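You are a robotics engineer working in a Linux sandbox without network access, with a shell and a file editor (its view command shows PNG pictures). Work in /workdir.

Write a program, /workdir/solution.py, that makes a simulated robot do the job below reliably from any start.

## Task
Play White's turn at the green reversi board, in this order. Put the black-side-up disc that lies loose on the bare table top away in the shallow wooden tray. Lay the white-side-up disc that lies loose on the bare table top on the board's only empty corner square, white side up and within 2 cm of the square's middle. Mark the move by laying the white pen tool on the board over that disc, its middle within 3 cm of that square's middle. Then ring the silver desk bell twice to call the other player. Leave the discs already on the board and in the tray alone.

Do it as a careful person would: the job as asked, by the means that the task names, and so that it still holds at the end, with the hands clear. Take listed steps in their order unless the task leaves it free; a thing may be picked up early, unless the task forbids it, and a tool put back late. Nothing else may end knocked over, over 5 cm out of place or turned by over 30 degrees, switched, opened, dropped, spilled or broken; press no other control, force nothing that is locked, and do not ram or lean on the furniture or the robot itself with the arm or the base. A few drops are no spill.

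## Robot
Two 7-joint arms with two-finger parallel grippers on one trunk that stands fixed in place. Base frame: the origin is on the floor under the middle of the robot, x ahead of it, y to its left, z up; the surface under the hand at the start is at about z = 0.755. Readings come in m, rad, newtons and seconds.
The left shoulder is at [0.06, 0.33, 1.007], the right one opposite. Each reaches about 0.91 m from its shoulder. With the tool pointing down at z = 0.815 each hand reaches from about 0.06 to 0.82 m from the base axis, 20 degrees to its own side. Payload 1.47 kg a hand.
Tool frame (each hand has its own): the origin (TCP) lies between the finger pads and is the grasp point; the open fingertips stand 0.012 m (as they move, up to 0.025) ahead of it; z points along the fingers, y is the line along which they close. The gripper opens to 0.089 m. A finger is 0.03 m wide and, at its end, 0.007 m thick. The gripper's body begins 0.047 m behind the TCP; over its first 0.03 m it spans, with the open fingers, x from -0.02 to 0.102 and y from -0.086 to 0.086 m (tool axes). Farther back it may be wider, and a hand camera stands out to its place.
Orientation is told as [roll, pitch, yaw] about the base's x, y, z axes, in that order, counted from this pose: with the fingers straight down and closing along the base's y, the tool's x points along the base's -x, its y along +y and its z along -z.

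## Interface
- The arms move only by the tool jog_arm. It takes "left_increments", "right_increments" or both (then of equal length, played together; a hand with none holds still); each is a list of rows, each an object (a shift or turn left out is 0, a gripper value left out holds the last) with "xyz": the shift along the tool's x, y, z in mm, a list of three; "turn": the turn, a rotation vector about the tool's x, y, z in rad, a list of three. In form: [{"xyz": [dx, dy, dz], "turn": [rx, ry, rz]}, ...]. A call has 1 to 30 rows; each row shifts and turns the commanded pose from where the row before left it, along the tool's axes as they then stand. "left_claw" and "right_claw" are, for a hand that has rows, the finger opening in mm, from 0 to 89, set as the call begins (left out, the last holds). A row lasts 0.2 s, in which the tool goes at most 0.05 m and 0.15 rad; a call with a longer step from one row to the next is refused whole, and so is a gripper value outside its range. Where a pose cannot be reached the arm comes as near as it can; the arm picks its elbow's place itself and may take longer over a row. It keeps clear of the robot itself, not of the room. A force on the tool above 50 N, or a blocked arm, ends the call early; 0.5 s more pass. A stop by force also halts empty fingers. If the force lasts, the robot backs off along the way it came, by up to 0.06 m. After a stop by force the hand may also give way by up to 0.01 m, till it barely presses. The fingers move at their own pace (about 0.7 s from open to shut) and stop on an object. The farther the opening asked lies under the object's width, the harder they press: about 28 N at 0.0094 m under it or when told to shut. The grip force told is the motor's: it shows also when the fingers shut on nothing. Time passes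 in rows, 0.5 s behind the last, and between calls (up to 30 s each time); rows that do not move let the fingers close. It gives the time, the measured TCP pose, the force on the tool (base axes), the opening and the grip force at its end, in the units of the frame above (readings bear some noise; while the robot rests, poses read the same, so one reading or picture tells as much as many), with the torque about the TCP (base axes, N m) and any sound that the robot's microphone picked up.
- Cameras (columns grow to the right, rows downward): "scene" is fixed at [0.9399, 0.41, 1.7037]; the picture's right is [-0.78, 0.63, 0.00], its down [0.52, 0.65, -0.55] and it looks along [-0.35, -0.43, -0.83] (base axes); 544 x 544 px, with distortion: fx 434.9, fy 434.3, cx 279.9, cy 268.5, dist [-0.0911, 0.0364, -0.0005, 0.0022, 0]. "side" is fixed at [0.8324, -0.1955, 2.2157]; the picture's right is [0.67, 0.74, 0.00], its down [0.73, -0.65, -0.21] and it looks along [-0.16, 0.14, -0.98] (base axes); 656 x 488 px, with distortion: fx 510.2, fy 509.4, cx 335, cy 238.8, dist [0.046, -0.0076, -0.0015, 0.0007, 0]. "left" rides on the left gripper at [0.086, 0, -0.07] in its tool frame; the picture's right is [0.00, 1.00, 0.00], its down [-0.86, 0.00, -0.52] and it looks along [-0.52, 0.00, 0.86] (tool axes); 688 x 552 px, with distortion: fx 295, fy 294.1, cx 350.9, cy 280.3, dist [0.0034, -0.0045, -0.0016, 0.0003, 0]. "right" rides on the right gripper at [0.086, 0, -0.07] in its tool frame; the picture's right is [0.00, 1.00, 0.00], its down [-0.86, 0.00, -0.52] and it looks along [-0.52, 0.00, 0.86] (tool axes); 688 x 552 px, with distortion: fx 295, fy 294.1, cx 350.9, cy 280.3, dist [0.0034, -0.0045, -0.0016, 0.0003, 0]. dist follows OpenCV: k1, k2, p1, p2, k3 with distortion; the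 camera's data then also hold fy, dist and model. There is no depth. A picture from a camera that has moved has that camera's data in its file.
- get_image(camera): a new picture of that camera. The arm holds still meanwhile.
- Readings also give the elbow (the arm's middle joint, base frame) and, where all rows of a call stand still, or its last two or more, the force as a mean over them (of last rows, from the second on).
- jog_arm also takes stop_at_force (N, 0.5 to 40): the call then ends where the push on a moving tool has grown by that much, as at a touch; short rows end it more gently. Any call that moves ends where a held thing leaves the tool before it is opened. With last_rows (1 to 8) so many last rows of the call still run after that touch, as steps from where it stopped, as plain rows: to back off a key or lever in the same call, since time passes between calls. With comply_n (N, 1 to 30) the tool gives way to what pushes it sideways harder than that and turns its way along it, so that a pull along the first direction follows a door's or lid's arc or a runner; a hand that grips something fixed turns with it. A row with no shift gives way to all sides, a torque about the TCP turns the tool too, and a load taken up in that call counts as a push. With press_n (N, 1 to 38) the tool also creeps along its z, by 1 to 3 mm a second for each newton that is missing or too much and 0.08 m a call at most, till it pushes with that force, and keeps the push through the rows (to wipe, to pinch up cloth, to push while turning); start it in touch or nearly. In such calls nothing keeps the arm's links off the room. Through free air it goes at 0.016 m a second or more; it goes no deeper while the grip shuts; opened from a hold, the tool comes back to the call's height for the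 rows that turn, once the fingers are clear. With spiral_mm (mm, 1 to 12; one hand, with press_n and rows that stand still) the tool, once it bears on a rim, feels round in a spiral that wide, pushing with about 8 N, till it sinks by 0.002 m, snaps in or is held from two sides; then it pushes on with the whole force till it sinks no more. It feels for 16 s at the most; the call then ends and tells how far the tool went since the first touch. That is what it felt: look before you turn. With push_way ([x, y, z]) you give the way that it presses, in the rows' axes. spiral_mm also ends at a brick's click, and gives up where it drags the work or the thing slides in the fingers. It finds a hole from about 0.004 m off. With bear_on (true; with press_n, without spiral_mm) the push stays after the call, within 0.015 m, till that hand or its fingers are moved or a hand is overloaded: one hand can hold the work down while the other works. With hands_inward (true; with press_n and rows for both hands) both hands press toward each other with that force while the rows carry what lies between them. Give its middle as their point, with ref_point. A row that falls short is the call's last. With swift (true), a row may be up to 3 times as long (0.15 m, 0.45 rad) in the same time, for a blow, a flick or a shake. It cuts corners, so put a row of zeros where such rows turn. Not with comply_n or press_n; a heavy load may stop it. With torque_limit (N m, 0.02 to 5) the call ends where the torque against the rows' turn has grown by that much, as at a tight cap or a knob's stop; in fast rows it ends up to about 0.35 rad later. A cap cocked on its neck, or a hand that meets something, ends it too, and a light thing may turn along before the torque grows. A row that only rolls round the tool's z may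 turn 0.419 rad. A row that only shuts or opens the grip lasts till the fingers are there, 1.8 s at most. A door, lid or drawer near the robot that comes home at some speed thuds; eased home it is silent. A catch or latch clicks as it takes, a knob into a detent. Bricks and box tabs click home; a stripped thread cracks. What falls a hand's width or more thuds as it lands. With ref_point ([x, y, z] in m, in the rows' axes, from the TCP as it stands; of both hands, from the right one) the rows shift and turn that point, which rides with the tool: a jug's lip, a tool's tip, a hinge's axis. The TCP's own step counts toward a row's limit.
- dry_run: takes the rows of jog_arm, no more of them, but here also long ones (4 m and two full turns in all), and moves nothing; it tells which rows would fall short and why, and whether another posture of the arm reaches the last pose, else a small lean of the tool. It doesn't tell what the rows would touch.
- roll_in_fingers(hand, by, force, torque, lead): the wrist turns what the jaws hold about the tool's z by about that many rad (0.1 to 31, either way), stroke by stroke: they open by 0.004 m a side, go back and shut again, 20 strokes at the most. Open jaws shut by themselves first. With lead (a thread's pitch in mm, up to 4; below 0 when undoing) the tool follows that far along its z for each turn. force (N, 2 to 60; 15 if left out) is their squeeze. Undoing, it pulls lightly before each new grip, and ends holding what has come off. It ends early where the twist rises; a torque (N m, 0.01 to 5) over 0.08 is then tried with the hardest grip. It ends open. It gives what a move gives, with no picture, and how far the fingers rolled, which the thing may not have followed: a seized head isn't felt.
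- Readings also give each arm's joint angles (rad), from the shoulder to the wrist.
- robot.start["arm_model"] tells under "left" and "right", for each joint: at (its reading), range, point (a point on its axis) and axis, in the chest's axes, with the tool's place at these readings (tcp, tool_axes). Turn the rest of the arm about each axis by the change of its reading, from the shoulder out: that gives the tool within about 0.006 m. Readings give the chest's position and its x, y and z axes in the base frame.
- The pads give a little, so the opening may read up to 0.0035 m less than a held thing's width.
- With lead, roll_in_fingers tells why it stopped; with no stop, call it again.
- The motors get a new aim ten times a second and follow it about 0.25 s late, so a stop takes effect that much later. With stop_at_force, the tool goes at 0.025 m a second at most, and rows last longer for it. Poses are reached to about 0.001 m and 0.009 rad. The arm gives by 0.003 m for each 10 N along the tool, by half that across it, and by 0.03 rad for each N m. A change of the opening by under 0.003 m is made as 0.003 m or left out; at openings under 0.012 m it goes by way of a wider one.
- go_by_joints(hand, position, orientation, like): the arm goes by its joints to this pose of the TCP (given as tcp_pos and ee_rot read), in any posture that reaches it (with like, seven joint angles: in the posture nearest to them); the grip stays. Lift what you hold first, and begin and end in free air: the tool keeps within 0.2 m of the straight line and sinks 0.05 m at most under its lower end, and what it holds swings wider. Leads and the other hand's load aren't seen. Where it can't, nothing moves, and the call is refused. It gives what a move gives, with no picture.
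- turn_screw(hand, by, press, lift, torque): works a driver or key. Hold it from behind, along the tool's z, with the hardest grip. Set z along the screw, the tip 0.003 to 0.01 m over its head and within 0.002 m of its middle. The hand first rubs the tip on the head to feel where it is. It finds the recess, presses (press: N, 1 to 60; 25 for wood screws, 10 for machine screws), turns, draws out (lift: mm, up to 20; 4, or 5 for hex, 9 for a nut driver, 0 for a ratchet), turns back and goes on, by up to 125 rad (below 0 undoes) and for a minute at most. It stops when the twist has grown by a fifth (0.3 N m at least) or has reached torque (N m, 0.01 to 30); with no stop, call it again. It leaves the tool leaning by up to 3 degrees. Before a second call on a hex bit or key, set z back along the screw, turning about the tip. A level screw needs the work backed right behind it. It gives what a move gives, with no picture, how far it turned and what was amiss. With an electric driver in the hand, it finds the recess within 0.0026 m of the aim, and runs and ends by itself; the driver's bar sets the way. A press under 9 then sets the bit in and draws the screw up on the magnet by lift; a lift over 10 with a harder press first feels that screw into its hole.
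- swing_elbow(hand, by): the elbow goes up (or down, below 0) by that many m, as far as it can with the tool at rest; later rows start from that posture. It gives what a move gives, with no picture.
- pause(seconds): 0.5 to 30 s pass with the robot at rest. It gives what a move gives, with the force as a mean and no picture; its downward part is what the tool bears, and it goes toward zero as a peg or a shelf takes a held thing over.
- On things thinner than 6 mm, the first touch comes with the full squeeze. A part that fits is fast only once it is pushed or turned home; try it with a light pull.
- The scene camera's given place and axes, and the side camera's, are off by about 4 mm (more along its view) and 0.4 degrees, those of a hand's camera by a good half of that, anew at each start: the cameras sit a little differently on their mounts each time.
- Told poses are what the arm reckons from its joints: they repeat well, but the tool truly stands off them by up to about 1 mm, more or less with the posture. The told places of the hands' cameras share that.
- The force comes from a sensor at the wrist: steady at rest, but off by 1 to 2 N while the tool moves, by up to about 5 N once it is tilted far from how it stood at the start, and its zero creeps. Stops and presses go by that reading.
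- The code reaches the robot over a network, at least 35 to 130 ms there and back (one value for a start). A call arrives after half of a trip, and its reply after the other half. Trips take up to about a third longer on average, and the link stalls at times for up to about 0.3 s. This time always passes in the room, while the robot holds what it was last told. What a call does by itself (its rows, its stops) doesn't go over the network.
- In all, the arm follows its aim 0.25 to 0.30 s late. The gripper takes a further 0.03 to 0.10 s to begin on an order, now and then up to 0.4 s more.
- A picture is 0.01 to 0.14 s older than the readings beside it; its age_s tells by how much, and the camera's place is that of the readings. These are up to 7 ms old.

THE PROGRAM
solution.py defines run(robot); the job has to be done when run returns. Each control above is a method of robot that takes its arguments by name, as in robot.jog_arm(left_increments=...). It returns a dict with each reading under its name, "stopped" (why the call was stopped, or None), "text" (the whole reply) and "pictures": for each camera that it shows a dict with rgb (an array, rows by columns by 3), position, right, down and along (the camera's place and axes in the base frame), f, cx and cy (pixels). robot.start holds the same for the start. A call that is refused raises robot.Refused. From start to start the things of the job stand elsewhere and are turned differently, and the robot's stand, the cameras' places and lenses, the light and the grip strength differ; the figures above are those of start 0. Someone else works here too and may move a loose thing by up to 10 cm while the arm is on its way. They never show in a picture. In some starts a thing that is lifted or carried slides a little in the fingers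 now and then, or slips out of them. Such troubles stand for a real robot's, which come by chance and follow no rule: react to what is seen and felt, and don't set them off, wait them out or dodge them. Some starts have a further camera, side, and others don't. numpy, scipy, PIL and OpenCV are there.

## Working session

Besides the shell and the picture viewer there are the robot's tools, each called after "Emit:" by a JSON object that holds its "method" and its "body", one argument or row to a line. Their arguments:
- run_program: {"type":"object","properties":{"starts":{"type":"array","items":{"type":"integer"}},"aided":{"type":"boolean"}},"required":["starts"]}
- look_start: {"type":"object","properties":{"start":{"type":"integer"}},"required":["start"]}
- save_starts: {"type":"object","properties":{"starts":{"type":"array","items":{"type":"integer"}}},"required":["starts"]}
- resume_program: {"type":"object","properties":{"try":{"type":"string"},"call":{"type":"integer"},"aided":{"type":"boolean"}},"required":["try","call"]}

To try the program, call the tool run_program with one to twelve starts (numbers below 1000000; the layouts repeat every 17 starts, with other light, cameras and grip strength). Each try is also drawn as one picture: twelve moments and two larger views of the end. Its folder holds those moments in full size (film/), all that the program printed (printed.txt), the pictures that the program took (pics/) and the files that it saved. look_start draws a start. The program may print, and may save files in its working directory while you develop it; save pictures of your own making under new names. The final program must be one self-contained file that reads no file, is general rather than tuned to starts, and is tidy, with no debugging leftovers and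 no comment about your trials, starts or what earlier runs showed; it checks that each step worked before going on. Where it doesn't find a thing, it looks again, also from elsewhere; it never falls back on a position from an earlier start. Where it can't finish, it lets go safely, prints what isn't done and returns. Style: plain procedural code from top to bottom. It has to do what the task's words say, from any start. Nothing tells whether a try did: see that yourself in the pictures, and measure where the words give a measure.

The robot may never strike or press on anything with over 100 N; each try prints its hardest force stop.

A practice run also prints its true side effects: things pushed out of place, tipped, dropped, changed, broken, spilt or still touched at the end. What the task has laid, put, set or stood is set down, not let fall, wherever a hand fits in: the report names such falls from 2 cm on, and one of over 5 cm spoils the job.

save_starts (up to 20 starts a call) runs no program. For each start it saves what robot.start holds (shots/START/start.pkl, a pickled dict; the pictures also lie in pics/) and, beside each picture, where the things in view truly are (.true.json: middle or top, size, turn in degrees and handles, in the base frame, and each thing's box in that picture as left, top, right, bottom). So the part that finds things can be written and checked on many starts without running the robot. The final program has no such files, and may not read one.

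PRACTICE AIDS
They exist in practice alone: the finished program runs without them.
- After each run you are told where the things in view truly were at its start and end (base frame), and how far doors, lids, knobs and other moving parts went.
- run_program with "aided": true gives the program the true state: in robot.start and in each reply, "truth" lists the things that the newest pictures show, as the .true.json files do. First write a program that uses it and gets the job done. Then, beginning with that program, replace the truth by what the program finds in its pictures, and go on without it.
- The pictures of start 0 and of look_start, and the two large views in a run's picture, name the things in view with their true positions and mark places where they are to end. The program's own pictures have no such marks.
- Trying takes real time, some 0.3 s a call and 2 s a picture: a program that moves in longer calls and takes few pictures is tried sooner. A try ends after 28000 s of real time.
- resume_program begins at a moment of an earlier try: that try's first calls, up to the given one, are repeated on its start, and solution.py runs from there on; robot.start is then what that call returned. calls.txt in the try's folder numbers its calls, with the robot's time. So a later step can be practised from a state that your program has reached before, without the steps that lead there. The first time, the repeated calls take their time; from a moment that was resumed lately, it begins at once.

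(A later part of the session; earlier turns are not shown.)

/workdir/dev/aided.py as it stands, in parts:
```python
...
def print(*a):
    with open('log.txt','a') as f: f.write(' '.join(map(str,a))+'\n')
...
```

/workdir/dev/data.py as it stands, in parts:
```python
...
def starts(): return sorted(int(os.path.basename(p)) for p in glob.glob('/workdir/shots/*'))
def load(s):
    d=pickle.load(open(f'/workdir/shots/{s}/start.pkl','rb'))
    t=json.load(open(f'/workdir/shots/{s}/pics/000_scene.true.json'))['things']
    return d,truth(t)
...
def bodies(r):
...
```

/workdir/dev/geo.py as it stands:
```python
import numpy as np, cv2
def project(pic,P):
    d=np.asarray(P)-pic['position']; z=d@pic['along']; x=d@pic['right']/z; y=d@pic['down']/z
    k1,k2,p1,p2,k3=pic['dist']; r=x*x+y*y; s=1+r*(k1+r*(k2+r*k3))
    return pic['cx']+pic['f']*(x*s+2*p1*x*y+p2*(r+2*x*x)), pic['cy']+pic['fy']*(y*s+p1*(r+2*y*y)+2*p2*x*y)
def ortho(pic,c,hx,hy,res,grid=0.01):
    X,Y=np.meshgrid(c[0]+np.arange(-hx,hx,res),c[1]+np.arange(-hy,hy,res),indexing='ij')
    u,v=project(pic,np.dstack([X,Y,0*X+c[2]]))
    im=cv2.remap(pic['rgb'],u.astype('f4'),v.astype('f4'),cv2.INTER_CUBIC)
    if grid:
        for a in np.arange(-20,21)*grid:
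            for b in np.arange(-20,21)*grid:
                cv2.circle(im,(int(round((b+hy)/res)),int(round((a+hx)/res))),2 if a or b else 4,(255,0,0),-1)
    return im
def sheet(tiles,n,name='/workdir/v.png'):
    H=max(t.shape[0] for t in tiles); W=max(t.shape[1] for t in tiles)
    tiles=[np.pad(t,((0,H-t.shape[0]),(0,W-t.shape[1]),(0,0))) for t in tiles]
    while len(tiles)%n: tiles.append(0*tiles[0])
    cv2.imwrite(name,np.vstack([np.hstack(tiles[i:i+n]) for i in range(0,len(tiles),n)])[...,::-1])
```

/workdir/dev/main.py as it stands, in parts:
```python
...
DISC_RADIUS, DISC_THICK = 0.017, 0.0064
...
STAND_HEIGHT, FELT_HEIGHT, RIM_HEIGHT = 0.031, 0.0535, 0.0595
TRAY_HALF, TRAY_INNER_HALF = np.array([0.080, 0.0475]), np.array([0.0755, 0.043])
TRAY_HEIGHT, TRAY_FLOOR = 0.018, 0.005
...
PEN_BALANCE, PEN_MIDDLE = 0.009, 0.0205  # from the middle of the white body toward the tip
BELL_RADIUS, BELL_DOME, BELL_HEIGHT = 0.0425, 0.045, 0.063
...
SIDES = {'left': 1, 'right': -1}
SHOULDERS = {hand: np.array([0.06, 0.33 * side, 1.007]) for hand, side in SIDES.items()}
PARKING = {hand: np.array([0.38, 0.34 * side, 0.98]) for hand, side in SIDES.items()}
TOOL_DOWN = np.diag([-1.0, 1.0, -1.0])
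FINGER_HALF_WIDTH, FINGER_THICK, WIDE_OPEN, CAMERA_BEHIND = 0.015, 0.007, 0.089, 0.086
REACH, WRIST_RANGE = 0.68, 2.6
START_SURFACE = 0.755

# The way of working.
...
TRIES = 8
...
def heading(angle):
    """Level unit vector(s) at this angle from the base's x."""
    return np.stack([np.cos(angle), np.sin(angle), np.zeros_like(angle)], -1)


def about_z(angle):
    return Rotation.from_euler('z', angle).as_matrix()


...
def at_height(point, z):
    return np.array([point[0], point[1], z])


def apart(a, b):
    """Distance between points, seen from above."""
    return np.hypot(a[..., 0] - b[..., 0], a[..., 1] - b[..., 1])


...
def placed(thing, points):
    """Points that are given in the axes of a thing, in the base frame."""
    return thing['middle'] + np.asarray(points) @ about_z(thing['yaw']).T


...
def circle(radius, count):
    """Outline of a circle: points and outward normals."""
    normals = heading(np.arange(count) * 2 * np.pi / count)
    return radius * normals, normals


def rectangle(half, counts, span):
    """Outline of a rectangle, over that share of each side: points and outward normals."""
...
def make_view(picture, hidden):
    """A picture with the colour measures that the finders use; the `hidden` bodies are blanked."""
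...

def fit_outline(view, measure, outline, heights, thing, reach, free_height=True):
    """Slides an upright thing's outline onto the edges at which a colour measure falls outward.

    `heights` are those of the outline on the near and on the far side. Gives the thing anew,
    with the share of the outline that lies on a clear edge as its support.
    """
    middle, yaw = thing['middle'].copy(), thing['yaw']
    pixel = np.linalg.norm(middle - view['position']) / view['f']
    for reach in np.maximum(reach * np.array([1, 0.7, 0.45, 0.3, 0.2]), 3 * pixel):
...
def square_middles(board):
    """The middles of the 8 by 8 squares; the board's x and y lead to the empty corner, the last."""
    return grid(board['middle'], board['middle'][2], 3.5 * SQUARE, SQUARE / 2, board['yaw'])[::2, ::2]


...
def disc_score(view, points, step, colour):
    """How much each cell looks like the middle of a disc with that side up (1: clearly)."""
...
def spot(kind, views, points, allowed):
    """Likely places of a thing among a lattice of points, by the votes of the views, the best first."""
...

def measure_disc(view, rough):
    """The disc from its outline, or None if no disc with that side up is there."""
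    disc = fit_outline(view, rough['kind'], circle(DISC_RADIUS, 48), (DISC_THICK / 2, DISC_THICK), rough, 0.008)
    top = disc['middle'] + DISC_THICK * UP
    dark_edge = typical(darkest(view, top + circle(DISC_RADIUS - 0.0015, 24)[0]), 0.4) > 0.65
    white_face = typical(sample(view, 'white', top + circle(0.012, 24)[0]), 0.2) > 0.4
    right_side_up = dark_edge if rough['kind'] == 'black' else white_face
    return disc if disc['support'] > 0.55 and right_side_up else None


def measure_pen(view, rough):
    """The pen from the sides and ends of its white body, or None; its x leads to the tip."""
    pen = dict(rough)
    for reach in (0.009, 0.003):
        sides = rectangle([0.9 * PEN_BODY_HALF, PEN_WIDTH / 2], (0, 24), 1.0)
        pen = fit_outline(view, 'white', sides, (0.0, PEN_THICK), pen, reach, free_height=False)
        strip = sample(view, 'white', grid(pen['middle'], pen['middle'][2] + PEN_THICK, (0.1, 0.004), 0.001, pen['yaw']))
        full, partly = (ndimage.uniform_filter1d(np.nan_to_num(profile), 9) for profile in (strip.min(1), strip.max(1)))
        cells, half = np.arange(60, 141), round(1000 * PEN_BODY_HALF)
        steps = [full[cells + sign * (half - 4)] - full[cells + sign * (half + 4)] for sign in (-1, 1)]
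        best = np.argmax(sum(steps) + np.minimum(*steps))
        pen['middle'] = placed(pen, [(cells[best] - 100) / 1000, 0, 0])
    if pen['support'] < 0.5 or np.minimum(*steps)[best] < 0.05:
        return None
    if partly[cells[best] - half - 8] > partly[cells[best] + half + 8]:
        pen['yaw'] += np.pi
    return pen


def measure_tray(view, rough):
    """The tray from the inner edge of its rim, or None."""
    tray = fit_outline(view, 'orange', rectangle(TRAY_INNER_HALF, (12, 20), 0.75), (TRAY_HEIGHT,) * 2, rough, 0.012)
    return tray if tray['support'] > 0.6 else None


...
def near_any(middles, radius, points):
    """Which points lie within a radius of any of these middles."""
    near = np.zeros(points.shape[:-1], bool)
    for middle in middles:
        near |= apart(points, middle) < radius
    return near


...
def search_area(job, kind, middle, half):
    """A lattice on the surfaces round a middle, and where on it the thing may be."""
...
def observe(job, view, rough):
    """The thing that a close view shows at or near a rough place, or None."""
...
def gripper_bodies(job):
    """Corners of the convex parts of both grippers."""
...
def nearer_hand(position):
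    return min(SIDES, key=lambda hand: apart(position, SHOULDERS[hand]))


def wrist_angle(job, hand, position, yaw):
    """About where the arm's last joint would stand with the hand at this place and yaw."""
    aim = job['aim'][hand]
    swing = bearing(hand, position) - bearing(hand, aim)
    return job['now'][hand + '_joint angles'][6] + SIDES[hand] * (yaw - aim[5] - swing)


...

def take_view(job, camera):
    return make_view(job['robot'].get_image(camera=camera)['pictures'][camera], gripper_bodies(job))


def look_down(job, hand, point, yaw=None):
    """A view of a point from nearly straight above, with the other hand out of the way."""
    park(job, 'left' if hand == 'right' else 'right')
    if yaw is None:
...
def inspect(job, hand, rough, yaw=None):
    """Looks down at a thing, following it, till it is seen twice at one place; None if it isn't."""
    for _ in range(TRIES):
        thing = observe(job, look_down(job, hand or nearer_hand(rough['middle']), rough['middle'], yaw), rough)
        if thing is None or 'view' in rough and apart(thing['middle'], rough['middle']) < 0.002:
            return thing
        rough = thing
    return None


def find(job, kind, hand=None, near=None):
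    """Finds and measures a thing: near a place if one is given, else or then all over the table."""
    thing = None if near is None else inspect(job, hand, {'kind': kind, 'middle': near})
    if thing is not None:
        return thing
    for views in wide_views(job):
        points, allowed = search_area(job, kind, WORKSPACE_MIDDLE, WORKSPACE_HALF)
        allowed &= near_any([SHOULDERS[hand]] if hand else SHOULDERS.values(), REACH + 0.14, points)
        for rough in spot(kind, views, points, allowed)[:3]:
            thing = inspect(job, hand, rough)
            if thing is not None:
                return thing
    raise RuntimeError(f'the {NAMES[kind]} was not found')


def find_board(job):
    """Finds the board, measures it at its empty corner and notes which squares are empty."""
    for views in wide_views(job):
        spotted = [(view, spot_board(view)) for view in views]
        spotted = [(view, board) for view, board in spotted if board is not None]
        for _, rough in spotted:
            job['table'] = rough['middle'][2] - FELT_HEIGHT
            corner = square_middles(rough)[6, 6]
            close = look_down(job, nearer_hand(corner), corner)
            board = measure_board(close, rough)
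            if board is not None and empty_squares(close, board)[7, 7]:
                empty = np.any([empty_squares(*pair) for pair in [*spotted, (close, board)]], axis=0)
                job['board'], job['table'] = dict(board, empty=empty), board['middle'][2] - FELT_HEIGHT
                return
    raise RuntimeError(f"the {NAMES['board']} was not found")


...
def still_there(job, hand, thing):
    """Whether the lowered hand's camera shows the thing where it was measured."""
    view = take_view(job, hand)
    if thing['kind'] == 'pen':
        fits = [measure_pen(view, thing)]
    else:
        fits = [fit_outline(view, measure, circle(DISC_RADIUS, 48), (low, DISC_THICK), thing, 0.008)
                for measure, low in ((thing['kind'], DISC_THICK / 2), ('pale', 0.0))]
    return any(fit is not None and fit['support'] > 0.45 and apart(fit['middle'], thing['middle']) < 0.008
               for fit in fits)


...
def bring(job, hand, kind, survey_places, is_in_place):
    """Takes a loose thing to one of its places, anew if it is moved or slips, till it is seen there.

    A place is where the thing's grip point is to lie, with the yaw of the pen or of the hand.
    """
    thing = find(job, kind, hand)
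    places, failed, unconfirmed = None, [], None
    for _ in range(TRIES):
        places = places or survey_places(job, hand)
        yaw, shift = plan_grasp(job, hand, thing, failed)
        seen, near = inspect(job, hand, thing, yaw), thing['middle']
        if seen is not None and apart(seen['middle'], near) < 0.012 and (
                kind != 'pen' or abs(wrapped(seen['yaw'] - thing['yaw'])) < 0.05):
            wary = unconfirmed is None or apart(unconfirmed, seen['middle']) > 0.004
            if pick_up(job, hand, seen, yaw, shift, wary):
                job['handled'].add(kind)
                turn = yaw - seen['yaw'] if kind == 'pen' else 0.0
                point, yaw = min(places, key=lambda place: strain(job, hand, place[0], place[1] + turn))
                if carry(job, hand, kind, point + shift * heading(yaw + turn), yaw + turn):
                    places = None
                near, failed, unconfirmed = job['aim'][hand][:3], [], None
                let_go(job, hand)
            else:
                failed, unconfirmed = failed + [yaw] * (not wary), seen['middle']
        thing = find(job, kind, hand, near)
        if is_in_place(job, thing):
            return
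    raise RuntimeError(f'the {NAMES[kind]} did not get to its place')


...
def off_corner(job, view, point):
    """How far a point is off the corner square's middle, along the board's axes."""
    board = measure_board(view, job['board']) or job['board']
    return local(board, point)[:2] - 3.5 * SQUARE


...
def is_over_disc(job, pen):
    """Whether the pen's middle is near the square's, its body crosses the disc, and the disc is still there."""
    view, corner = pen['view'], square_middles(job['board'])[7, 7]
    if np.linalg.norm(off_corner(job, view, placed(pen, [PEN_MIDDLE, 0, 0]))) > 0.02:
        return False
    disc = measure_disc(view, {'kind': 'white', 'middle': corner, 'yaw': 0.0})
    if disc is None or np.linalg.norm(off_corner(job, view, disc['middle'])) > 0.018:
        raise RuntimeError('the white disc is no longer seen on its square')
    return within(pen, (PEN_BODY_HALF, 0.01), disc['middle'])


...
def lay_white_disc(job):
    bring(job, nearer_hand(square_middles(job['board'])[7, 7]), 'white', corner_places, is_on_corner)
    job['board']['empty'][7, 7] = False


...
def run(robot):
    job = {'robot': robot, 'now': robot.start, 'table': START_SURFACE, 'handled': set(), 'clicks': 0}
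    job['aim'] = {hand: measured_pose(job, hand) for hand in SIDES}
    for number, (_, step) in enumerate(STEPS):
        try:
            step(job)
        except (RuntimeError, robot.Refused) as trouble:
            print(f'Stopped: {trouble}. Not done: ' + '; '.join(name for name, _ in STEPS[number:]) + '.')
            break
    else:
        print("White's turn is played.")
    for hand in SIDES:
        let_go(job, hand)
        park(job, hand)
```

```bash
cd /workdir/dev && cat > harness.py <<'E'
import sys,pickle,glob,re,numpy as np
sys.path.insert(0,'/workdir/dev')
from main import *
import main as M
from data import bodies
np.set_printoptions(suppress=True,linewidth=200,precision=4)
Z=0.7244
def tr(t):
    """truth by name"""
    o={}; c=lambda x:np.array(x.get('centre',x.get('top')),float)
    o['black'],o['white']=c(t[0]),c(t[2]); o['black_t'],o['white_t']=t[0].get('tilt'),t[2].get('tilt')
    for x in t:
        n=x['name']
        if n=='disc tray' and 'top' in x: o['tray']=c(x)
        if n=='pen tool': o['pen']=c(x); o['pen_yaw']=np.radians(x['yaw'])
        if n=='reversi board': o['board']=c(x)
        if n=='bell plunger': o['bell']=c(x)
        if n.startswith('board square'): o['square']=c(x)
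    return o
def make_job(t):
    job={'table':Z,'handled':set()}
    empty=np.zeros((8,8),bool); empty[7,7]=empty[6,7]=empty[7,6]=empty[7,5]=empty[7,4]=True
    job['board']={'kind':'board','middle':at_height(t['board'],Z+FELT_HEIGHT),'yaw':np.pi/2,'empty':empty}
    job['bell']={'kind':'bell','middle':at_height(t['bell'],Z),'yaw':0.}
    m=at_height(t['tray'],Z)
    job['tray']={'kind':'tray','middle':m,'yaw':np.pi/2,'discs':[m+d for d in np.array([[.017,-.05,.005],[-.016,0,.005],[.018,.05,.005]])]}
    return job
def pics(runs):
    for run in sorted(glob.glob(f'/workdir/runs/{runs}')):
        known={}
        for f in sorted(glob.glob(run+'/p*_x_*.pkl'),key=lambda f:int(re.search(r'/p(\d+)_',f)[1])):
            d=pickle.load(open(f,'rb')); known.update(tr(d['truth'])); t=dict(known)
            if not all(k in t for k in('board','bell','tray')): continue
            yield f[14:],d,t
def true_thing(t,kind):
    p=t[kind].copy(); yaw=0.
    if kind in('tray','bell'): p[2]=Z; yaw=np.pi/2*(kind=='tray')
    elif kind=='pen':
        yaw=t['pen_yaw']+np.pi; p[2]-=0.0057; p=p+about_z(yaw)@[-0.0205,0.004,0]
    else: p[2]-=0.0032
    return {'kind':kind,'middle':p,'yaw':yaw}
E
cat > t_obs.py <<'E'
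from harness import *
runs=sys.argv[1]; kinds=sys.argv[2:] or ['black','white','pen','tray','bell']
stat={}
for f,d,t in pics(runs):
    if d['cam'] not in('left','right') or not 0.98<d['pic']['position'][2]<1.04: continue
    v=None
    for kind in kinds:
        th=true_thing(t,kind); tcp=np.array(d['reading'][d['cam']+'_tcp_pos'])
        if apart(th['middle'],tcp)>0.07: continue
        if kind=='white' and apart(t['pen'],t['white'])<0.04: continue
        v=v or make_view(d['pic'],bodies(d['reading'])); job=make_job(t)
        if th['middle'][2]>Z+0.003: job['handled'].add(kind)
        if kind=='pen' and t['white'][2]>0.77: job['board']['empty'][7,7]=False
        r=observe(job,v,th); key=(kind,kind in job['handled'])
        if r is None or apart(r['middle'],th['middle'])>0.007: print(f,kind,th['middle'],None if r is None else (r['middle'],r['support'])); stat.setdefault(key,[]).append([np.nan]*2)
        else: stat.setdefault(key,[]).append([apart(r['middle'],th['middle']),r['support']])
for k,a in stat.items():
    a=np.array(a); print(k,len(a),'fail',np.isnan(a[:,0]).sum(),'err mean/max',np.nanmean(a[:,0]).round(4),np.nanmax(a[:,0]).round(4),'support q',np.nanquantile(a[:,1],[0,.1,.5]).round(2))
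E
time python t_obs.py '012_*'
```

```text
012_start100/p46_x_right.pkl pen [ 0.29   -0.0915  0.7243] (array([ 0.2898, -0.0515,  0.7244]), np.float64(1.0))
012_start100/p47_x_right.pkl pen [ 0.29   -0.0915  0.7243] (array([ 0.2897, -0.0515,  0.7244]), np.float64(1.0))
012_start100/p48_x_right.pkl pen [ 0.29   -0.0915  0.7243] (array([ 0.2897, -0.0515,  0.7244]), np.float64(1.0))
012_start100/p51_x_right.pkl pen [ 0.602  -0.1165  0.7843] (array([ 0.6014, -0.0756,  0.7839]), np.float64(0.8125))
012_start100/p52_x_right.pkl pen [ 0.602  -0.1165  0.7843] (array([ 0.6011, -0.079 ,  0.7779]), np.float64(0.6041666666666666))
012_start101/p37_x_right.pkl pen [ 0.336  -0.0205  0.7243] (array([0.3379, 0.0195, 0.7244]), np.float64(1.0))
012_start101/p39_x_right.pkl pen [ 0.336  -0.0205  0.7243] (array([0.3379, 0.0205, 0.7244]), np.float64(1.0))
012_start101/p50_x_right.pkl pen [ 0.336  -0.0205  0.7243] (array([0.3386, 0.0195, 0.7244]), np.float64(1.0))
012_start101/p51_x_right.pkl pen [ 0.336  -0.0205  0.7243] (array([0.3384, 0.0195, 0.7244]), np.float64(1.0))
012_start101/p52_x_right.pkl pen [ 0.336  -0.0205  0.7243] (array([0.3386, 0.0195, 0.7244]), np.float64(1.0))
012_start101/p55_x_right.pkl pen [ 0.605  -0.0665  0.7843] (array([ 0.6072, -0.0266,  0.7839]), np.float64(0.7916666666666666))
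012_start101/p56_x_right.pkl pen [ 0.605  -0.0665  0.7843] (array([ 0.607 , -0.0279,  0.7779]), np.float64(0.75))
012_start102/p50_x_right.pkl pen [ 0.349  -0.0315  0.7243] (array([0.3472, 0.0065, 0.7244]), np.float64(1.0))
012_start102/p51_x_right.pkl pen [ 0.349  -0.0315  0.7243] (array([0.3472, 0.0065, 0.7244]), np.float64(1.0))
012_start102/p52_x_right.pkl pen [ 0.349  -0.0315  0.7243] (array([0.3471, 0.0065, 0.7244]), np.float64(1.0))
012_start102/p55_x_right.pkl pen [ 0.601  -0.0685  0.7843] (array([ 0.599 , -0.0307,  0.7779]), np.float64(0.7708333333333334))
012_start102/p56_x_right.pkl pen [ 0.601  -0.0685  0.7843] (array([ 0.5989, -0.0312,  0.7779]), np.float64(0.8333333333333334))
012_start103/p28_x_left.pkl black [0.567  0.2    0.7298] None
012_start103/p34_x_left.pkl black [0.567  0.2    0.7298] None
012_start103/p58_x_right.pkl pen [ 0.329  -0.0335  0.7243] (array([0.3299, 0.0075, 0.7244]), np.float64(1.0))
012_start103/p59_x_right.pkl pen [ 0.329  -0.0335  0.7243] (array([0.3293, 0.0075, 0.7244]), np.float64(1.0))
012_start103/p60_x_right.pkl pen [ 0.329  -0.0335  0.7243] (array([0.3299, 0.0075, 0.7244]), np.float64(1.0))
012_start103/p63_x_right.pkl pen [ 0.392  -0.0435  0.7243] (array([ 0.3929, -0.0015,  0.7244]), np.float64(1.0))
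012_start103/p64_x_right.pkl pen [ 0.392  -0.0435  0.7243] (array([ 0.3928, -0.0015,  0.7244]), np.float64(1.0))
012_start103/p65_x_right.pkl pen [ 0.392  -0.0435  0.7243] (array([ 0.3927, -0.0015,  0.7244]), np.float64(1.0))
012_start103/p68_x_right.pkl pen [ 0.603  -0.0675  0.7843] (array([ 0.6045, -0.0279,  0.7779]), np.float64(0.7916666666666666))
012_start103/p69_x_right.pkl pen [ 0.603  -0.0675  0.7843] (array([ 0.6037, -0.0309,  0.7779]), np.float64(0.5))
012_start103/p70_x_right.pkl pen [ 0.603  -0.0675  0.7843] (array([ 0.6034, -0.0308,  0.7779]), np.float64(0.5208333333333334))
012_start104/p28_x_left.pkl black [0.567  0.201  0.7298] None
012_start104/p33_x_left.pkl black [0.567  0.201  0.7298] None
012_start104/p58_x_right.pkl pen [ 0.311  -0.0465  0.7243] (array([ 0.3086, -0.0035,  0.7244]), np.float64(1.0))
012_start104/p59_x_right.pkl pen [ 0.311  -0.0465  0.7243] (array([ 0.3086, -0.0035,  0.7244]), np.float64(1.0))
012_start104/p60_x_right.pkl pen [ 0.311  -0.0465  0.7243] (array([ 0.3086, -0.0035,  0.7244]), np.float64(1.0))
012_start104/p63_x_right.pkl pen [ 0.599  -0.0675  0.7843] (array([ 0.5965, -0.0246,  0.7839]), np.float64(0.8125))
012_start104/p64_x_right.pkl pen [ 0.599  -0.0675  0.7843] (array([ 0.5967, -0.0236,  0.7839]), np.float64(0.8125))
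012_start105/p10_x_left.pkl bell [0.74   0.12   0.7244] (array([0.7458, 0.1247, 0.7244]), np.float64(0.75))
012_start105/p11_x_left.pkl bell [0.74   0.12   0.7244] (array([0.7456, 0.1249, 0.7244]), np.float64(0.71875))
012_start105/p16_x_left.pkl tray [0.545  0.15   0.7244] (array([0.5517, 0.1538, 0.7244]), np.float64(1.0))
012_start105/p17_x_left.pkl tray [0.545  0.15   0.7244] (array([0.5516, 0.154 , 0.7244]), np.float64(1.0))
012_start105/p22_x_left.pkl black [0.312  0.094  0.7248] (array([0.3179, 0.0986, 0.7244]), np.float64(1.0))
012_start105/p23_x_left.pkl black [0.312  0.094  0.7248] (array([0.318 , 0.0986, 0.7244]), np.float64(1.0))
012_start105/p24_x_left.pkl tray [0.545  0.15   0.7244] (array([0.5518, 0.1557, 0.7244]), np.float64(1.0))
012_start105/p25_x_left.pkl black [0.312  0.094  0.7248] (array([0.3165, 0.0995, 0.7244]), np.float64(1.0))
012_start105/p28_x_left.pkl black [0.569  0.154  0.7298] (array([0.5749, 0.1606, 0.7294]), np.float64(0.8125))
012_start105/p28_x_left.pkl tray [0.545  0.15   0.7244] (array([0.5505, 0.1559, 0.7244]), np.float64(1.0))
012_start105/p29_x_left.pkl black [0.569  0.154  0.7298] (array([0.5746, 0.1607, 0.7294]), np.float64(0.7916666666666666))
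012_start105/p29_x_left.pkl tray [0.545  0.15   0.7244] (array([0.5504, 0.1559, 0.7244]), np.float64(1.0))
012_start105/p50_x_right.pkl pen [ 0.29   -0.0915  0.7243] (array([ 0.2917, -0.0495,  0.7244]), np.float64(1.0))
012_start105/p51_x_right.pkl pen [ 0.29   -0.0915  0.7243] (array([ 0.2914, -0.0495,  0.7244]), np.float64(1.0))
012_start105/p52_x_right.pkl pen [ 0.29   -0.0915  0.7243] (array([ 0.2914, -0.0495,  0.7244]), np.float64(1.0))
012_start105/p55_x_right.pkl pen [ 0.604  -0.1185  0.7843] (array([ 0.6059, -0.0789,  0.7779]), np.float64(0.6666666666666666))
012_start105/p56_x_right.pkl pen [ 0.604  -0.1185  0.7843] (array([ 0.6059, -0.0789,  0.7779]), np.float64(0.5))
012_start105/p58_x_left.pkl bell [0.74   0.12   0.7244] (array([0.7457, 0.1247, 0.7244]), np.float64(0.734375))
012_start106/p46_x_right.pkl pen [ 0.34   -0.0915  0.7243] (array([ 0.3414, -0.0515,  0.7244]), np.float64(1.0))
012_start106/p47_x_right.pkl pen [ 0.34   -0.0915  0.7243] (array([ 0.3415, -0.0515,  0.7244]), np.float64(1.0))
012_start106/p48_x_right.pkl pen [ 0.34   -0.0915  0.7243] (array([ 0.3416, -0.0515,  0.7244]), np.float64(1.0))
012_start106/p51_x_right.pkl pen [ 0.654  -0.1175  0.7843] (array([ 0.6549, -0.0803,  0.7779]), np.float64(0.5))
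012_start106/p52_x_right.pkl pen [ 0.654  -0.1175  0.7843] (array([ 0.6548, -0.0792,  0.7779]), np.float64(0.5))
012_start107/p34_x_right.pkl pen [ 0.368  -0.0315  0.7243] (array([0.3744, 0.0075, 0.7244]), np.float64(0.9375))
012_start107/p47_x_right.pkl pen [ 0.368  -0.0315  0.7243] (array([0.3734, 0.0075, 0.7244]), np.float64(0.9166666666666666))
012_start107/p48_x_right.pkl pen [ 0.368  -0.0315  0.7243] (array([0.3733, 0.0085, 0.7244]), np.float64(0.9166666666666666))
012_start107/p49_x_right.pkl pen [ 0.368  -0.0315  0.7243] (array([0.3705, 0.0115, 0.7244]), np.float64(1.0))
012_start107/p50_x_right.pkl pen [ 0.368  -0.0315  0.7243] (array([0.3706, 0.0115, 0.7244]), np.float64(1.0))
012_start107/p53_x_right.pkl pen [ 0.655  -0.0665  0.7843] (array([ 0.6595, -0.0255,  0.7839]), np.float64(0.7708333333333334))
012_start107/p54_x_right.pkl pen [ 0.655  -0.0665  0.7843] (array([ 0.6597, -0.0255,  0.7839]), np.float64(0.7708333333333334))
012_start108/p52_x_right.pkl pen [ 0.319  -0.0835  0.7243] (array([ 0.3213, -0.0455,  0.7244]), np.float64(1.0))
012_start108/p53_x_right.pkl pen [ 0.319  -0.0835  0.7243] (array([ 0.3215, -0.0445,  0.7244]), np.float64(1.0))
012_start108/p54_x_right.pkl pen [ 0.319  -0.0835  0.7243] (array([ 0.3215, -0.0445,  0.7244]), np.float64(1.0))
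012_start108/p57_x_right.pkl pen [ 0.656  -0.1175  0.7843] (array([ 0.6583, -0.0821,  0.7779]), np.float64(0.5416666666666666))
012_start108/p58_x_right.pkl pen [ 0.656  -0.1175  0.7843] (array([ 0.6581, -0.0811,  0.7779]), np.float64(0.5208333333333334))
012_start109/p28_x_left.pkl black [0.566  0.153  0.7298] None
012_start109/p29_x_left.pkl black [0.566  0.153  0.7298] None
012_start109/p30_x_left.pkl black [0.566  0.153  0.7298] None
012_start109/p36_x_left.pkl black [0.566  0.153  0.7298] None
012_start109/p37_x_left.pkl black [0.566  0.153  0.7298] None
012_start109/p38_x_left.pkl black [0.566  0.153  0.7298] None
012_start109/p40_x_left.pkl black [0.566  0.153  0.7298] None
012_start109/p61_x_right.pkl pen [ 0.349  -0.0715  0.7243] (array([ 0.35  , -0.0305,  0.7244]), np.float64(1.0))
012_start109/p62_x_right.pkl pen [ 0.349  -0.0715  0.7243] (array([ 0.3502, -0.0305,  0.7244]), np.float64(1.0))
012_start109/p63_x_right.pkl pen [ 0.349  -0.0715  0.7243] (array([ 0.3502, -0.0295,  0.7244]), np.float64(1.0))
012_start109/p66_x_right.pkl pen [ 0.603  -0.1165  0.7843] (array([ 0.6034, -0.0807,  0.7779]), np.float64(0.5))
012_start109/p67_x_right.pkl pen [ 0.603  -0.1165  0.7843] (array([ 0.6039, -0.0753,  0.7839]), np.float64(0.7291666666666666))
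012_start110/p47_x_right.pkl pen [ 0.334  -0.1335  0.7243] (array([ 0.3334, -0.0915,  0.7244]), np.float64(1.0))
012_start110/p48_x_right.pkl pen [ 0.334  -0.1335  0.7243] (array([ 0.3333, -0.0915,  0.7244]), np.float64(1.0))
012_start110/p49_x_right.pkl pen [ 0.334  -0.1335  0.7243] (array([ 0.3335, -0.0915,  0.7244]), np.float64(1.0))
012_start110/p52_x_right.pkl pen [ 0.603  -0.1675  0.7843] (array([ 0.6024, -0.1256,  0.7839]), np.float64(0.8125))
012_start110/p53_x_right.pkl pen [ 0.603  -0.1675  0.7843] (array([ 0.6023, -0.1246,  0.7839]), np.float64(0.8125))
012_start111/p47_x_right.pkl pen [ 0.253  -0.0935  0.7243] (array([ 0.2515, -0.0505,  0.7244]), np.float64(1.0))
012_start111/p48_x_right.pkl pen [ 0.253  -0.0935  0.7243] (array([ 0.2518, -0.0505,  0.7244]), np.float64(1.0))
012_start111/p49_x_right.pkl pen [ 0.253  -0.0935  0.7243] (array([ 0.2518, -0.0495,  0.7244]), np.float64(1.0))
012_start111/p52_x_right.pkl pen [ 0.601  -0.1175  0.7843] (array([ 0.5993, -0.0746,  0.7839]), np.float64(0.8125))
012_start111/p53_x_right.pkl pen [ 0.601  -0.1175  0.7843] (array([ 0.5992, -0.0753,  0.7839]), np.float64(0.5208333333333334))
('bell', False) 38 fail 3 err mean/max 0.0022 0.0068 support q [0.69 0.7  0.72]
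('tray', False) 71 fail 5 err mean/max 0.0022 0.005 support q [1. 1. 1.]
('black', False) 41 fail 3 err mean/max 0.0023 0.004 support q [1. 1. 1.]
('black', True) 35 fail 13 err mean/max 0.0025 0.0044 support q [0.56 0.65 0.75]
('white', False) 49 fail 0 err mean/max 0.0023 0.0051 support q [1. 1. 1.]
('white', True) 24 fail 0 err mean/max 0.0022 0.0042 support q [1. 1. 1.]
('pen', False) 43 fail 43 err mean/max nan nan support q [nan nan nan]
('pen', True) 25 fail 25 err mean/max nan nan support q [nan nan nan]/workdir/dev/t_obs.py:18: RuntimeWarning: Mean of empty slice
  a=np.array(a); print(k,len(a),'fail',np.isnan(a[:,0]).sum(),'err mean/max',np.nanmean(a[:,0]).round(4),np.nanmax(a[:,0]).round(4),'support q',np.nanquantile(a[:,1],[0,.1,.5]).round(2))
/workdir/dev/t_obs.py:18: RuntimeWarning: All-NaN slice encountered
  a=np.array(a); print(k,len(a),'fail',np.isnan(a[:,0]).sum(),'err mean/max',np.nanmean(a[:,0]).round(4),np.nanmax(a[:,0]).round(4),'support q',np.nanquantile(a[:,1],[0,.1,.5]).round(2))
numpy/lib/_nanfunctions_impl.py:1598: RuntimeWarning: All-NaN slice encountered
  return _nanquantile_unchecked(

real	0m15.571s
user	0m15.198s
sys	0m0.421s
```

```bash
cd /workdir/dev && sed -i "s/yaw=t\['pen_yaw'\]+np.pi; p\[2\]-=0.0057; p=p+about_z(yaw)@\[-0.0205,0.004,0\]/yaw=t['pen_yaw']; p[2]-=0.0057; p=p+about_z(yaw)@[-0.0205,-0.004,0]/" harness.py && cat > t_dbg.py <<'E'
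from harness import *
from geo import sheet
tiles=[]
for f,d,t in pics('012_start10[349]'):
    if not any(k in f for k in('103/p28','103/p34','104/p28','109/p28','109/p30')): continue
    v=make_view(d['pic'],bodies(d['reading'])); job=make_job(t); job['handled'].add('black'); th=true_thing(t,'black')
    pts,al=search_area(job,'black',th['middle'],0.2)
    c=spot('black',[v],pts,al)[:4]
    print(f,th['middle'])
    for x in c+[th]:
        m=fit_outline(v,'black',circle(DISC_RADIUS,48),(DISC_THICK/2,DISC_THICK),x,0.008)
        print('   ',x['middle'],'->',m['middle'],round(m['support'],2),measure_disc(v,x) is not None)
    s=disc_score(v,pts,0.003,'black')[47:88,47:88]
    tiles.append(cv2.resize(np.dstack([np.clip(s*128,0,255).astype('u1')]*3),None,fx=8,fy=8,interpolation=0))
sheet(tiles,5)
E
python t_dbg.py; python t_obs.py '012_*' pen | tail -12
```

```text
012_start103/p28_x_left.pkl [0.567  0.2    0.7298]
    [0.567  0.2    0.7294] -> [0.5748 0.1988 0.7552] 0.54 False
    [0.57   0.275  0.7294] -> [0.5757 0.2817 0.727 ] 0.31 False
    [0.567  0.2    0.7298] -> [0.5749 0.1988 0.7559] 0.52 False
012_start103/p34_x_left.pkl [0.567  0.2    0.7298]
    [0.567  0.2    0.7294] -> [0.5752 0.1989 0.7564] 0.52 False
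    [0.585  0.263  0.7294] -> [0.585  0.263  0.7294] 0.0 False
    [0.567  0.275  0.7294] -> [0.569  0.2887 0.7005] 0.35 False
    [0.567  0.2    0.7298] -> [0.5751 0.1988 0.7561] 0.5 False
012_start104/p28_x_left.pkl [0.567  0.201  0.7298]
    [0.567  0.201  0.7294] -> [0.5735 0.2004 0.7497] 0.52 False
    [0.585  0.261  0.7294] -> [0.585  0.261  0.7294] 0.0 False
    [0.567  0.201  0.7298] -> [0.5735 0.2003 0.7498] 0.5 False
012_start109/p28_x_left.pkl [0.566  0.153  0.7298]
    [0.569  0.156  0.7294] -> [0.5747 0.1559 0.7556] 0.52 False
    [0.59   0.207  0.7424] -> [0.5815 0.2317 0.6554] 0.33 False
    [0.575  0.234  0.7244] -> [0.5541 0.2631 0.5923] 0.35 False
    [0.506  0.234  0.7244] -> [0.4546 0.2627 0.6055] 0.42 False
    [0.566  0.153  0.7298] -> [0.565  0.1558 0.7247] 0.92 True
012_start109/p30_x_left.pkl [0.566  0.153  0.7298]
    [0.569  0.156  0.7294] -> [0.5741 0.1559 0.7537] 0.52 False
    [0.563  0.24   0.7244] -> [0.5655 0.2382 0.7245] 0.48 False
    [0.593  0.204  0.7244] -> [0.5873 0.2132 0.6683] 0.38 False
    [0.566  0.153  0.7298] -> [0.5655 0.1559 0.726 ] 0.85 True
('pen', False) 47 fail 0 err mean/max 0.0025 0.0067 support q [0.83 0.98 1.  ]
('pen', True) 25 fail 0 err mean/max 0.0026 0.0048 support q [0.75 0.79 0.81]
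```

```bash
cd /workdir/dev && cp main.py main_v1.py && python - <<'E'
s=open('main.py').read()
def rep(a,b,n=1):
    global s
    assert s.count(a)==n,(a,s.count(a))
    s=s.replace(a,b)
rep("thing, reach, free_height=True):","thing, reach, free_height=False):")
rep("pen, reach, free_height=False)","pen, reach)")
rep("""    tray = fit_outline(view, 'orange', rectangle(TRAY_INNER_HALF, (12, 20), 0.75), (TRAY_HEIGHT,) * 2, rough, 0.012)
""","""    edge = rectangle(TRAY_INNER_HALF, (12, 20), 0.75)
    tray = fit_outline(view, 'orange', edge, (TRAY_HEIGHT, TRAY_HEIGHT), rough, 0.012, free_height=True)
""")
open('main.py','w').write(s)
E
python t_obs.py '012_*' 2>&1 | grep -v start105 | tail -20
```

```text
('bell', False) 38 fail 4 err mean/max 0.0022 0.0039 support q [0.69 0.7  0.72]
('tray', False) 71 fail 5 err mean/max 0.0022 0.005 support q [1. 1. 1.]
('black', False) 41 fail 3 err mean/max 0.0023 0.004 support q [1. 1. 1.]
('black', True) 35 fail 2 err mean/max 0.0023 0.004 support q [0.75 0.75 0.83]
('white', False) 49 fail 0 err mean/max 0.0023 0.0051 support q [1. 1. 1.]
('white', True) 24 fail 0 err mean/max 0.0023 0.0042 support q [0.79 0.88 1.  ]
('pen', False) 47 fail 0 err mean/max 0.0025 0.0067 support q [0.83 0.98 1.  ]
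('pen', True) 25 fail 0 err mean/max 0.0026 0.0048 support q [0.75 0.79 0.81]
```

View /workdir/start0/pics/000_scene.png

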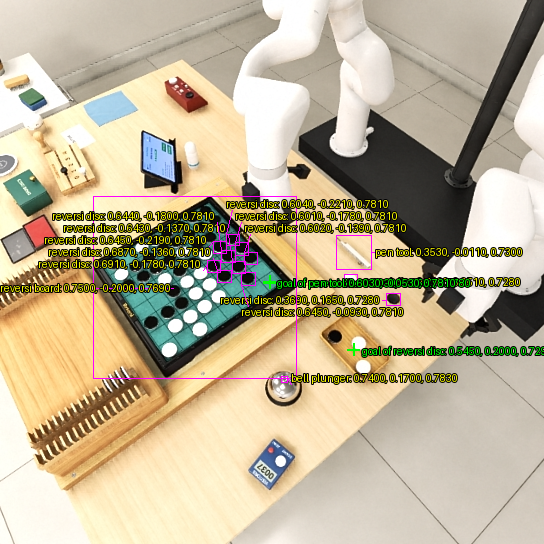

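```bash
cd /workdir/dev && cat > t_tol.py <<'E'
from harness import *
rng=np.random.default_rng(0)
stat={}
for f,d,t in pics(sys.argv[1]):
    if d['cam'] not in('left','right') or not 0.98<d['pic']['position'][2]<1.04: continue
    tcp=np.array(d['reading'][d['cam']+'_tcp_pos']); v=None
    for kind in('black','white','bell'):
        th=true_thing(t,kind)
        if apart(th['middle'],tcp)>0.07: continue
        v=v or make_view(d['pic'],bodies(d['reading']))
        key=(kind,th['middle'][2]>Z+.003,kind=='white' and apart(t['pen'],t['white'])<0.04)
        for name in('plain','log'):
            w=v
            if name=='log':
                if kind=='white': continue
                w=dict(v,black=1-np.sqrt(1-v['black']))
            fit=lambda r: fit_outline(w,'black',circle(BELL_RADIUS,64),(0,.004),r,.009) if kind=='bell' else fit_outline(w,kind,circle(DISC_RADIUS,48),(DISC_THICK/2,DISC_THICK),r,0.008)
            ref=fit(th)
            for k in range(8):
                r=fit(dict(th,middle=ref['middle']+0.006*heading(k*np.pi/4)))
                stat.setdefault(key+(name,),[]).append([apart(r['middle'],ref['middle']),r['support'],apart(ref['middle'],th['middle'])])
for k,a in sorted(stat.items()):
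    a=np.array(a); print(k,len(a),'off>1.5mm',(a[:,0]>0.0015).sum(),'support q',np.quantile(a[:,1],[0,.02,.1,.5]).round(2),'ref err',a[:,2].mean().round(4),a[:,2].max())
E
python t_tol.py '012_*'
```

```text
('bell', np.False_, False, 'log') 304 off>1.5mm 0 support q [0.67 0.67 0.69 0.7 ] ref err 0.0028 0.007598925351453492
('bell', np.False_, False, 'plain') 304 off>1.5mm 0 support q [0.69 0.69 0.7  0.72] ref err 0.0028 0.007733347860907294
('black', np.False_, False, 'log') 328 off>1.5mm 0 support q [0.54 0.58 0.6  0.96] ref err 0.0026 0.007466793882981869
('black', np.False_, False, 'plain') 328 off>1.5mm 0 support q [1. 1. 1. 1.] ref err 0.0027 0.007628562883968108
('black', np.True_, False, 'log') 280 off>1.5mm 0 support q [0.6  0.6  0.62 0.73] ref err 0.0027 0.00889532894262201
('black', np.True_, False, 'plain') 280 off>1.5mm 0 support q [0.73 0.73 0.75 0.83] ref err 0.0026 0.008512737655332028
('white', np.False_, np.False_, 'plain') 392 off>1.5mm 0 support q [1. 1. 1. 1.] ref err 0.0023 0.005117310933878646
('white', np.True_, np.False_, 'plain') 192 off>1.5mm 0 support q [0.79 0.79 0.85 1.  ] ref err 0.0023 0.004164229917395638
('white', np.True_, np.True_, 'plain') 200 off>1.5mm 0 support q [0.52 0.54 0.54 0.6 ] ref err 0.0025 0.0045823354177912156
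```

```bash
cd /workdir/dev && python - <<'E'
s=open('main.py').read()
def rep(a,b,n=1):
    global s
    assert s.count(a)==n,(a,s.count(a))
    s=s.replace(a,b)
rep("np.array([0.38, 0.34 * side, 0.98])","np.array([0.34, 0.52 * side, 0.98])")
rep("REACH, WRIST_RANGE = 0.68, 2.6\n","REACH, WRIST_RANGE = 0.68, 2.6\nCROSSING = 0.2  # how far past the middle a hand may work and stay clear of the parked other one\n")
rep('''def wrist_angle(job''','''def in_range(hand, points):
    """Which points a hand can work at."""
    return (apart(points, SHOULDERS[hand]) < REACH + 0.14) & (SIDES[hand] * points[..., 1] > -CROSSING)


def wrist_angle(job''')
rep('''def take_view(job, camera):
    return make_view(job['robot'].get_image(camera=camera)['pictures'][camera], gripper_bodies(job))
''','''def take_view(job, camera):
    picture = job['robot'].get_image(camera=camera)['pictures'][camera]
    if camera in job['offsets']:
        offset = about_z(job['aim'][camera][5]) @ job['offsets'][camera]
        picture = dict(picture, position=picture['position'] + offset)
    return make_view(picture, gripper_bodies(job))
''')
rep('''    for _ in range(TRIES):
        thing = observe(job, look_down(job, hand or nearer_hand(rough['middle']), rough['middle'], yaw), rough)
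''','''    hand = hand or nearer_hand(rough['middle'])
    for _ in range(TRIES):
        if not in_range(hand, rough['middle']):
            break
        thing = observe(job, look_down(job, hand, rough['middle'], yaw), rough)
''')
rep("""        allowed &= near_any([SHOULDERS[hand]] if hand else SHOULDERS.values(), REACH + 0.14, points)
""","""        allowed &= np.any([in_range(one, points) for one in ([hand] if hand else SIDES)], axis=0)
""")
rep('''def find_board(job):''','''def calibrate(job, hand, thing):
    """Notes how far a hand's camera sits off its told place, from opposite views of a thing at rest."""
    yaw = job['aim'][hand][5]
    angle = wrist_angle(job, hand, thing['middle'], yaw)
    yaw += SIDES[hand] * (np.copysign(np.pi / 2, angle) - angle)
    seen = [inspect(job, hand, thing, yaw + turn) for turn in (0, np.pi, 0)]
    if None not in seen:
        first, opposite, last = (one['middle'] for one in seen)
        if apart(first, last) < 0.002 and apart(first, opposite) < 0.025:
            job['offsets'][hand] = at_height(opposite - first, 0.0) / 2 @ about_z(yaw)


def find_board(job):''')
rep('''    for _ in range(TRIES):
        places = places or''','''    for _ in range(TRIES):
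        if hand not in job['offsets']:
            calibrate(job, hand, thing)
        places = places or''')
rep('''        if is_in_place(job, thing):
            return
''','''        if is_in_place(job, thing):
            return thing
''')
rep('''    view, corner = pen['view'], square_middles(job['board'])[7, 7]
    if np.linalg.norm(off_corner(job, view, placed(pen, [PEN_MIDDLE, 0, 0]))) > 0.02:
        return False
    disc = measure_disc(view, {'kind': 'white', 'middle': corner, 'yaw': 0.0})
    if disc is None or np.linalg.norm(off_corner(job, view, disc['middle'])) > 0.018:
''','''    view = pen['view']
    if np.linalg.norm(off_corner(job, view, placed(pen, [PEN_MIDDLE, 0, 0]))) > 0.02:
        return False
    disc = fit_disc(view, job['laid disc'])
    if disc['support'] < 0.35 or np.linalg.norm(off_corner(job, view, disc['middle'])) > 0.018:
''')
rep('''def measure_disc(view, rough):
    """The disc from its outline, or None if no disc with that side up is there."""
    disc = fit_outline(view, rough['kind'], circle(DISC_RADIUS, 48), (DISC_THICK / 2, DISC_THICK), rough, 0.008)
''','''def fit_disc(view, rough):
    return fit_outline(view, rough['kind'], circle(DISC_RADIUS, 48), (DISC_THICK / 2, DISC_THICK), rough, 0.008)


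def measure_disc(view, rough):
    """The disc from its outline, or None if no disc with that side up is there."""
    disc = fit_disc(view, rough)
''')
rep('''        fits = [fit_outline(view, measure, circle(DISC_RADIUS, 48), (low, DISC_THICK), thing, 0.008)
                for measure, low in ((thing['kind'], DISC_THICK / 2), ('pale', 0.0))]
''','''        whole = fit_outline(view, 'pale', circle(DISC_RADIUS, 48), (0.0, DISC_THICK), thing, 0.008)
        fits = [fit_disc(view, thing), whole]
''')
rep('''    bring(job, nearer_hand(square_middles(job['board'])[7, 7]), 'white', corner_places, is_on_corner)
''','''    hand = nearer_hand(square_middles(job['board'])[7, 7])
    job['laid disc'] = bring(job, hand, 'white', corner_places, is_on_corner)
''')
rep("'handled': set(), 'clicks': 0}","'offsets': {}, 'handled': set(), 'clicks': 0}")
open('main.py','w').write(s)
E
cat > tail.py <<'E'


# ======== dev tail
import pickle as _pk, functools as _ft, time as _tm
_L={'n':0,'was':{},'t':0}
def _log(*a):
    with open('log.txt','a') as f: f.write(f"{_L['t']:6.1f} "+' '.join(map(str,a))+'\n')
def _fmt(x):
    if isinstance(x,dict) and 'middle' in x: return f"<{x.get('kind')} {np.round(x['middle'],4).tolist()} yaw={x.get('yaw',0):.3f} s={x.get('support',0):.2f}>"
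    if isinstance(x,dict): return '.'
    if isinstance(x,np.ndarray): return str(np.round(x,4).tolist()) if x.size<8 else '[..]'
    if isinstance(x,(list,tuple)): return '['+','.join(_fmt(y) for y in x[:4])+']'
    if isinstance(x,float): return f'{x:.4f}'
    if callable(x): return ''
    return str(x)
def _wrap(name):
    f=globals()[name]
    def g(*a,**k):
        r=f(*a,**k); _log(name,*[_fmt(x) for x in a],'->',_fmt(a[0]['offsets'].get(a[1]) if name=='calibrate' else r)); return r
    globals()[name]=g
for _n in 'calibrate spot_board measure_board observe find plan_grasp still_there feel_down pick_up carry tray_places corner_places off_corner is_in_tray is_on_corner is_over_disc'.split(): _wrap(_n)
class _Proxy:
    def __init__(s,r):
        s.r=r; s.start=dict(r.start); s.Refused=r.Refused; s.last=r.start
        if _NOSIDE: s.start['pictures']={k:v for k,v in r.start['pictures'].items() if k!='side'}
    def jog_arm(s,**k):
        r=s.r.jog_arm(**k); s.last=r; _L['t']=r['clock']; h='left' if 'left_increments' in k else 'right'
        _log('   jog',h,len(k[h+'_increments']),r[h+'_tcp_pos'],r[h+'_ee_rot'],'w',r[h+'_width'],'g',r[h+'_grip_force'],'q7',r[h+'_joint angles'][6],r.get('heard') or '',(r['stopped'] or '')[:90]); return r
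    def get_image(s,camera):
        r=s.r.get_image(camera=camera); _L['n']+=1; _log('   pic',_L['n'],camera)
        t=r.get('truth')
        if _SAVE: _pk.dump({'pic':r['pictures'][camera],'truth':t,'reading':{k:v for k,v in s.last.items() if k not in('pictures','truth','arm_model')},'cam':camera},open(f"p{_L['n']:02d}_x_{camera}.pkl",'wb'))
        if t:
            by={'black':t[0],'white':t[2]}
            for x in t:
                n=x['name']; k={'pen tool':'pen','reversi board':'board','desk bell':'bell'}.get(n) or ('tray' if n=='disc tray' and 'top' in x else 'square' if n.startswith('board square') else None)
                if k: by[k]=x
            for nm,x in by.items():
                c=np.array(x.get('centre',x.get('top'))); old=_L['was'].get(nm)
                if old is None or np.linalg.norm(old-c)>0.0015: _log('      TRUTH',nm,c.tolist(),'yaw',x.get('yaw'),'tilt',x.get('tilt')); _L['was'][nm]=c
        return r
_run=run; _SAVE=False; _NOSIDE=False
def run(robot):
    _run(_Proxy(robot))
E
cat > mk.sh <<'E'
#!/bin/bash
cd /workdir; cat dev/main.py dev/tail.py > solution.py
for a in "$@"; do [ $a = save ] && sed -i 's/_SAVE=False/_SAVE=True/' solution.py; [ $a = noside ] && sed -i 's/_NOSIDE=False/_NOSIDE=True/' solution.py; done; python -c "import solution"
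E
./mk.sh save; df -h /workdir | tail -1; du -sh ../runs; python - <<'E'
from data import *
print([s for s in starts() if 'side' not in load(s)[0]['pictures']])
E
```

```text
/dev/vda        252G  3.9G   78G   5% /
2.0G	../runs
[]
```

```bash
cd /workdir/dev && ./mk.sh save noside
```

```text
(no output)
```

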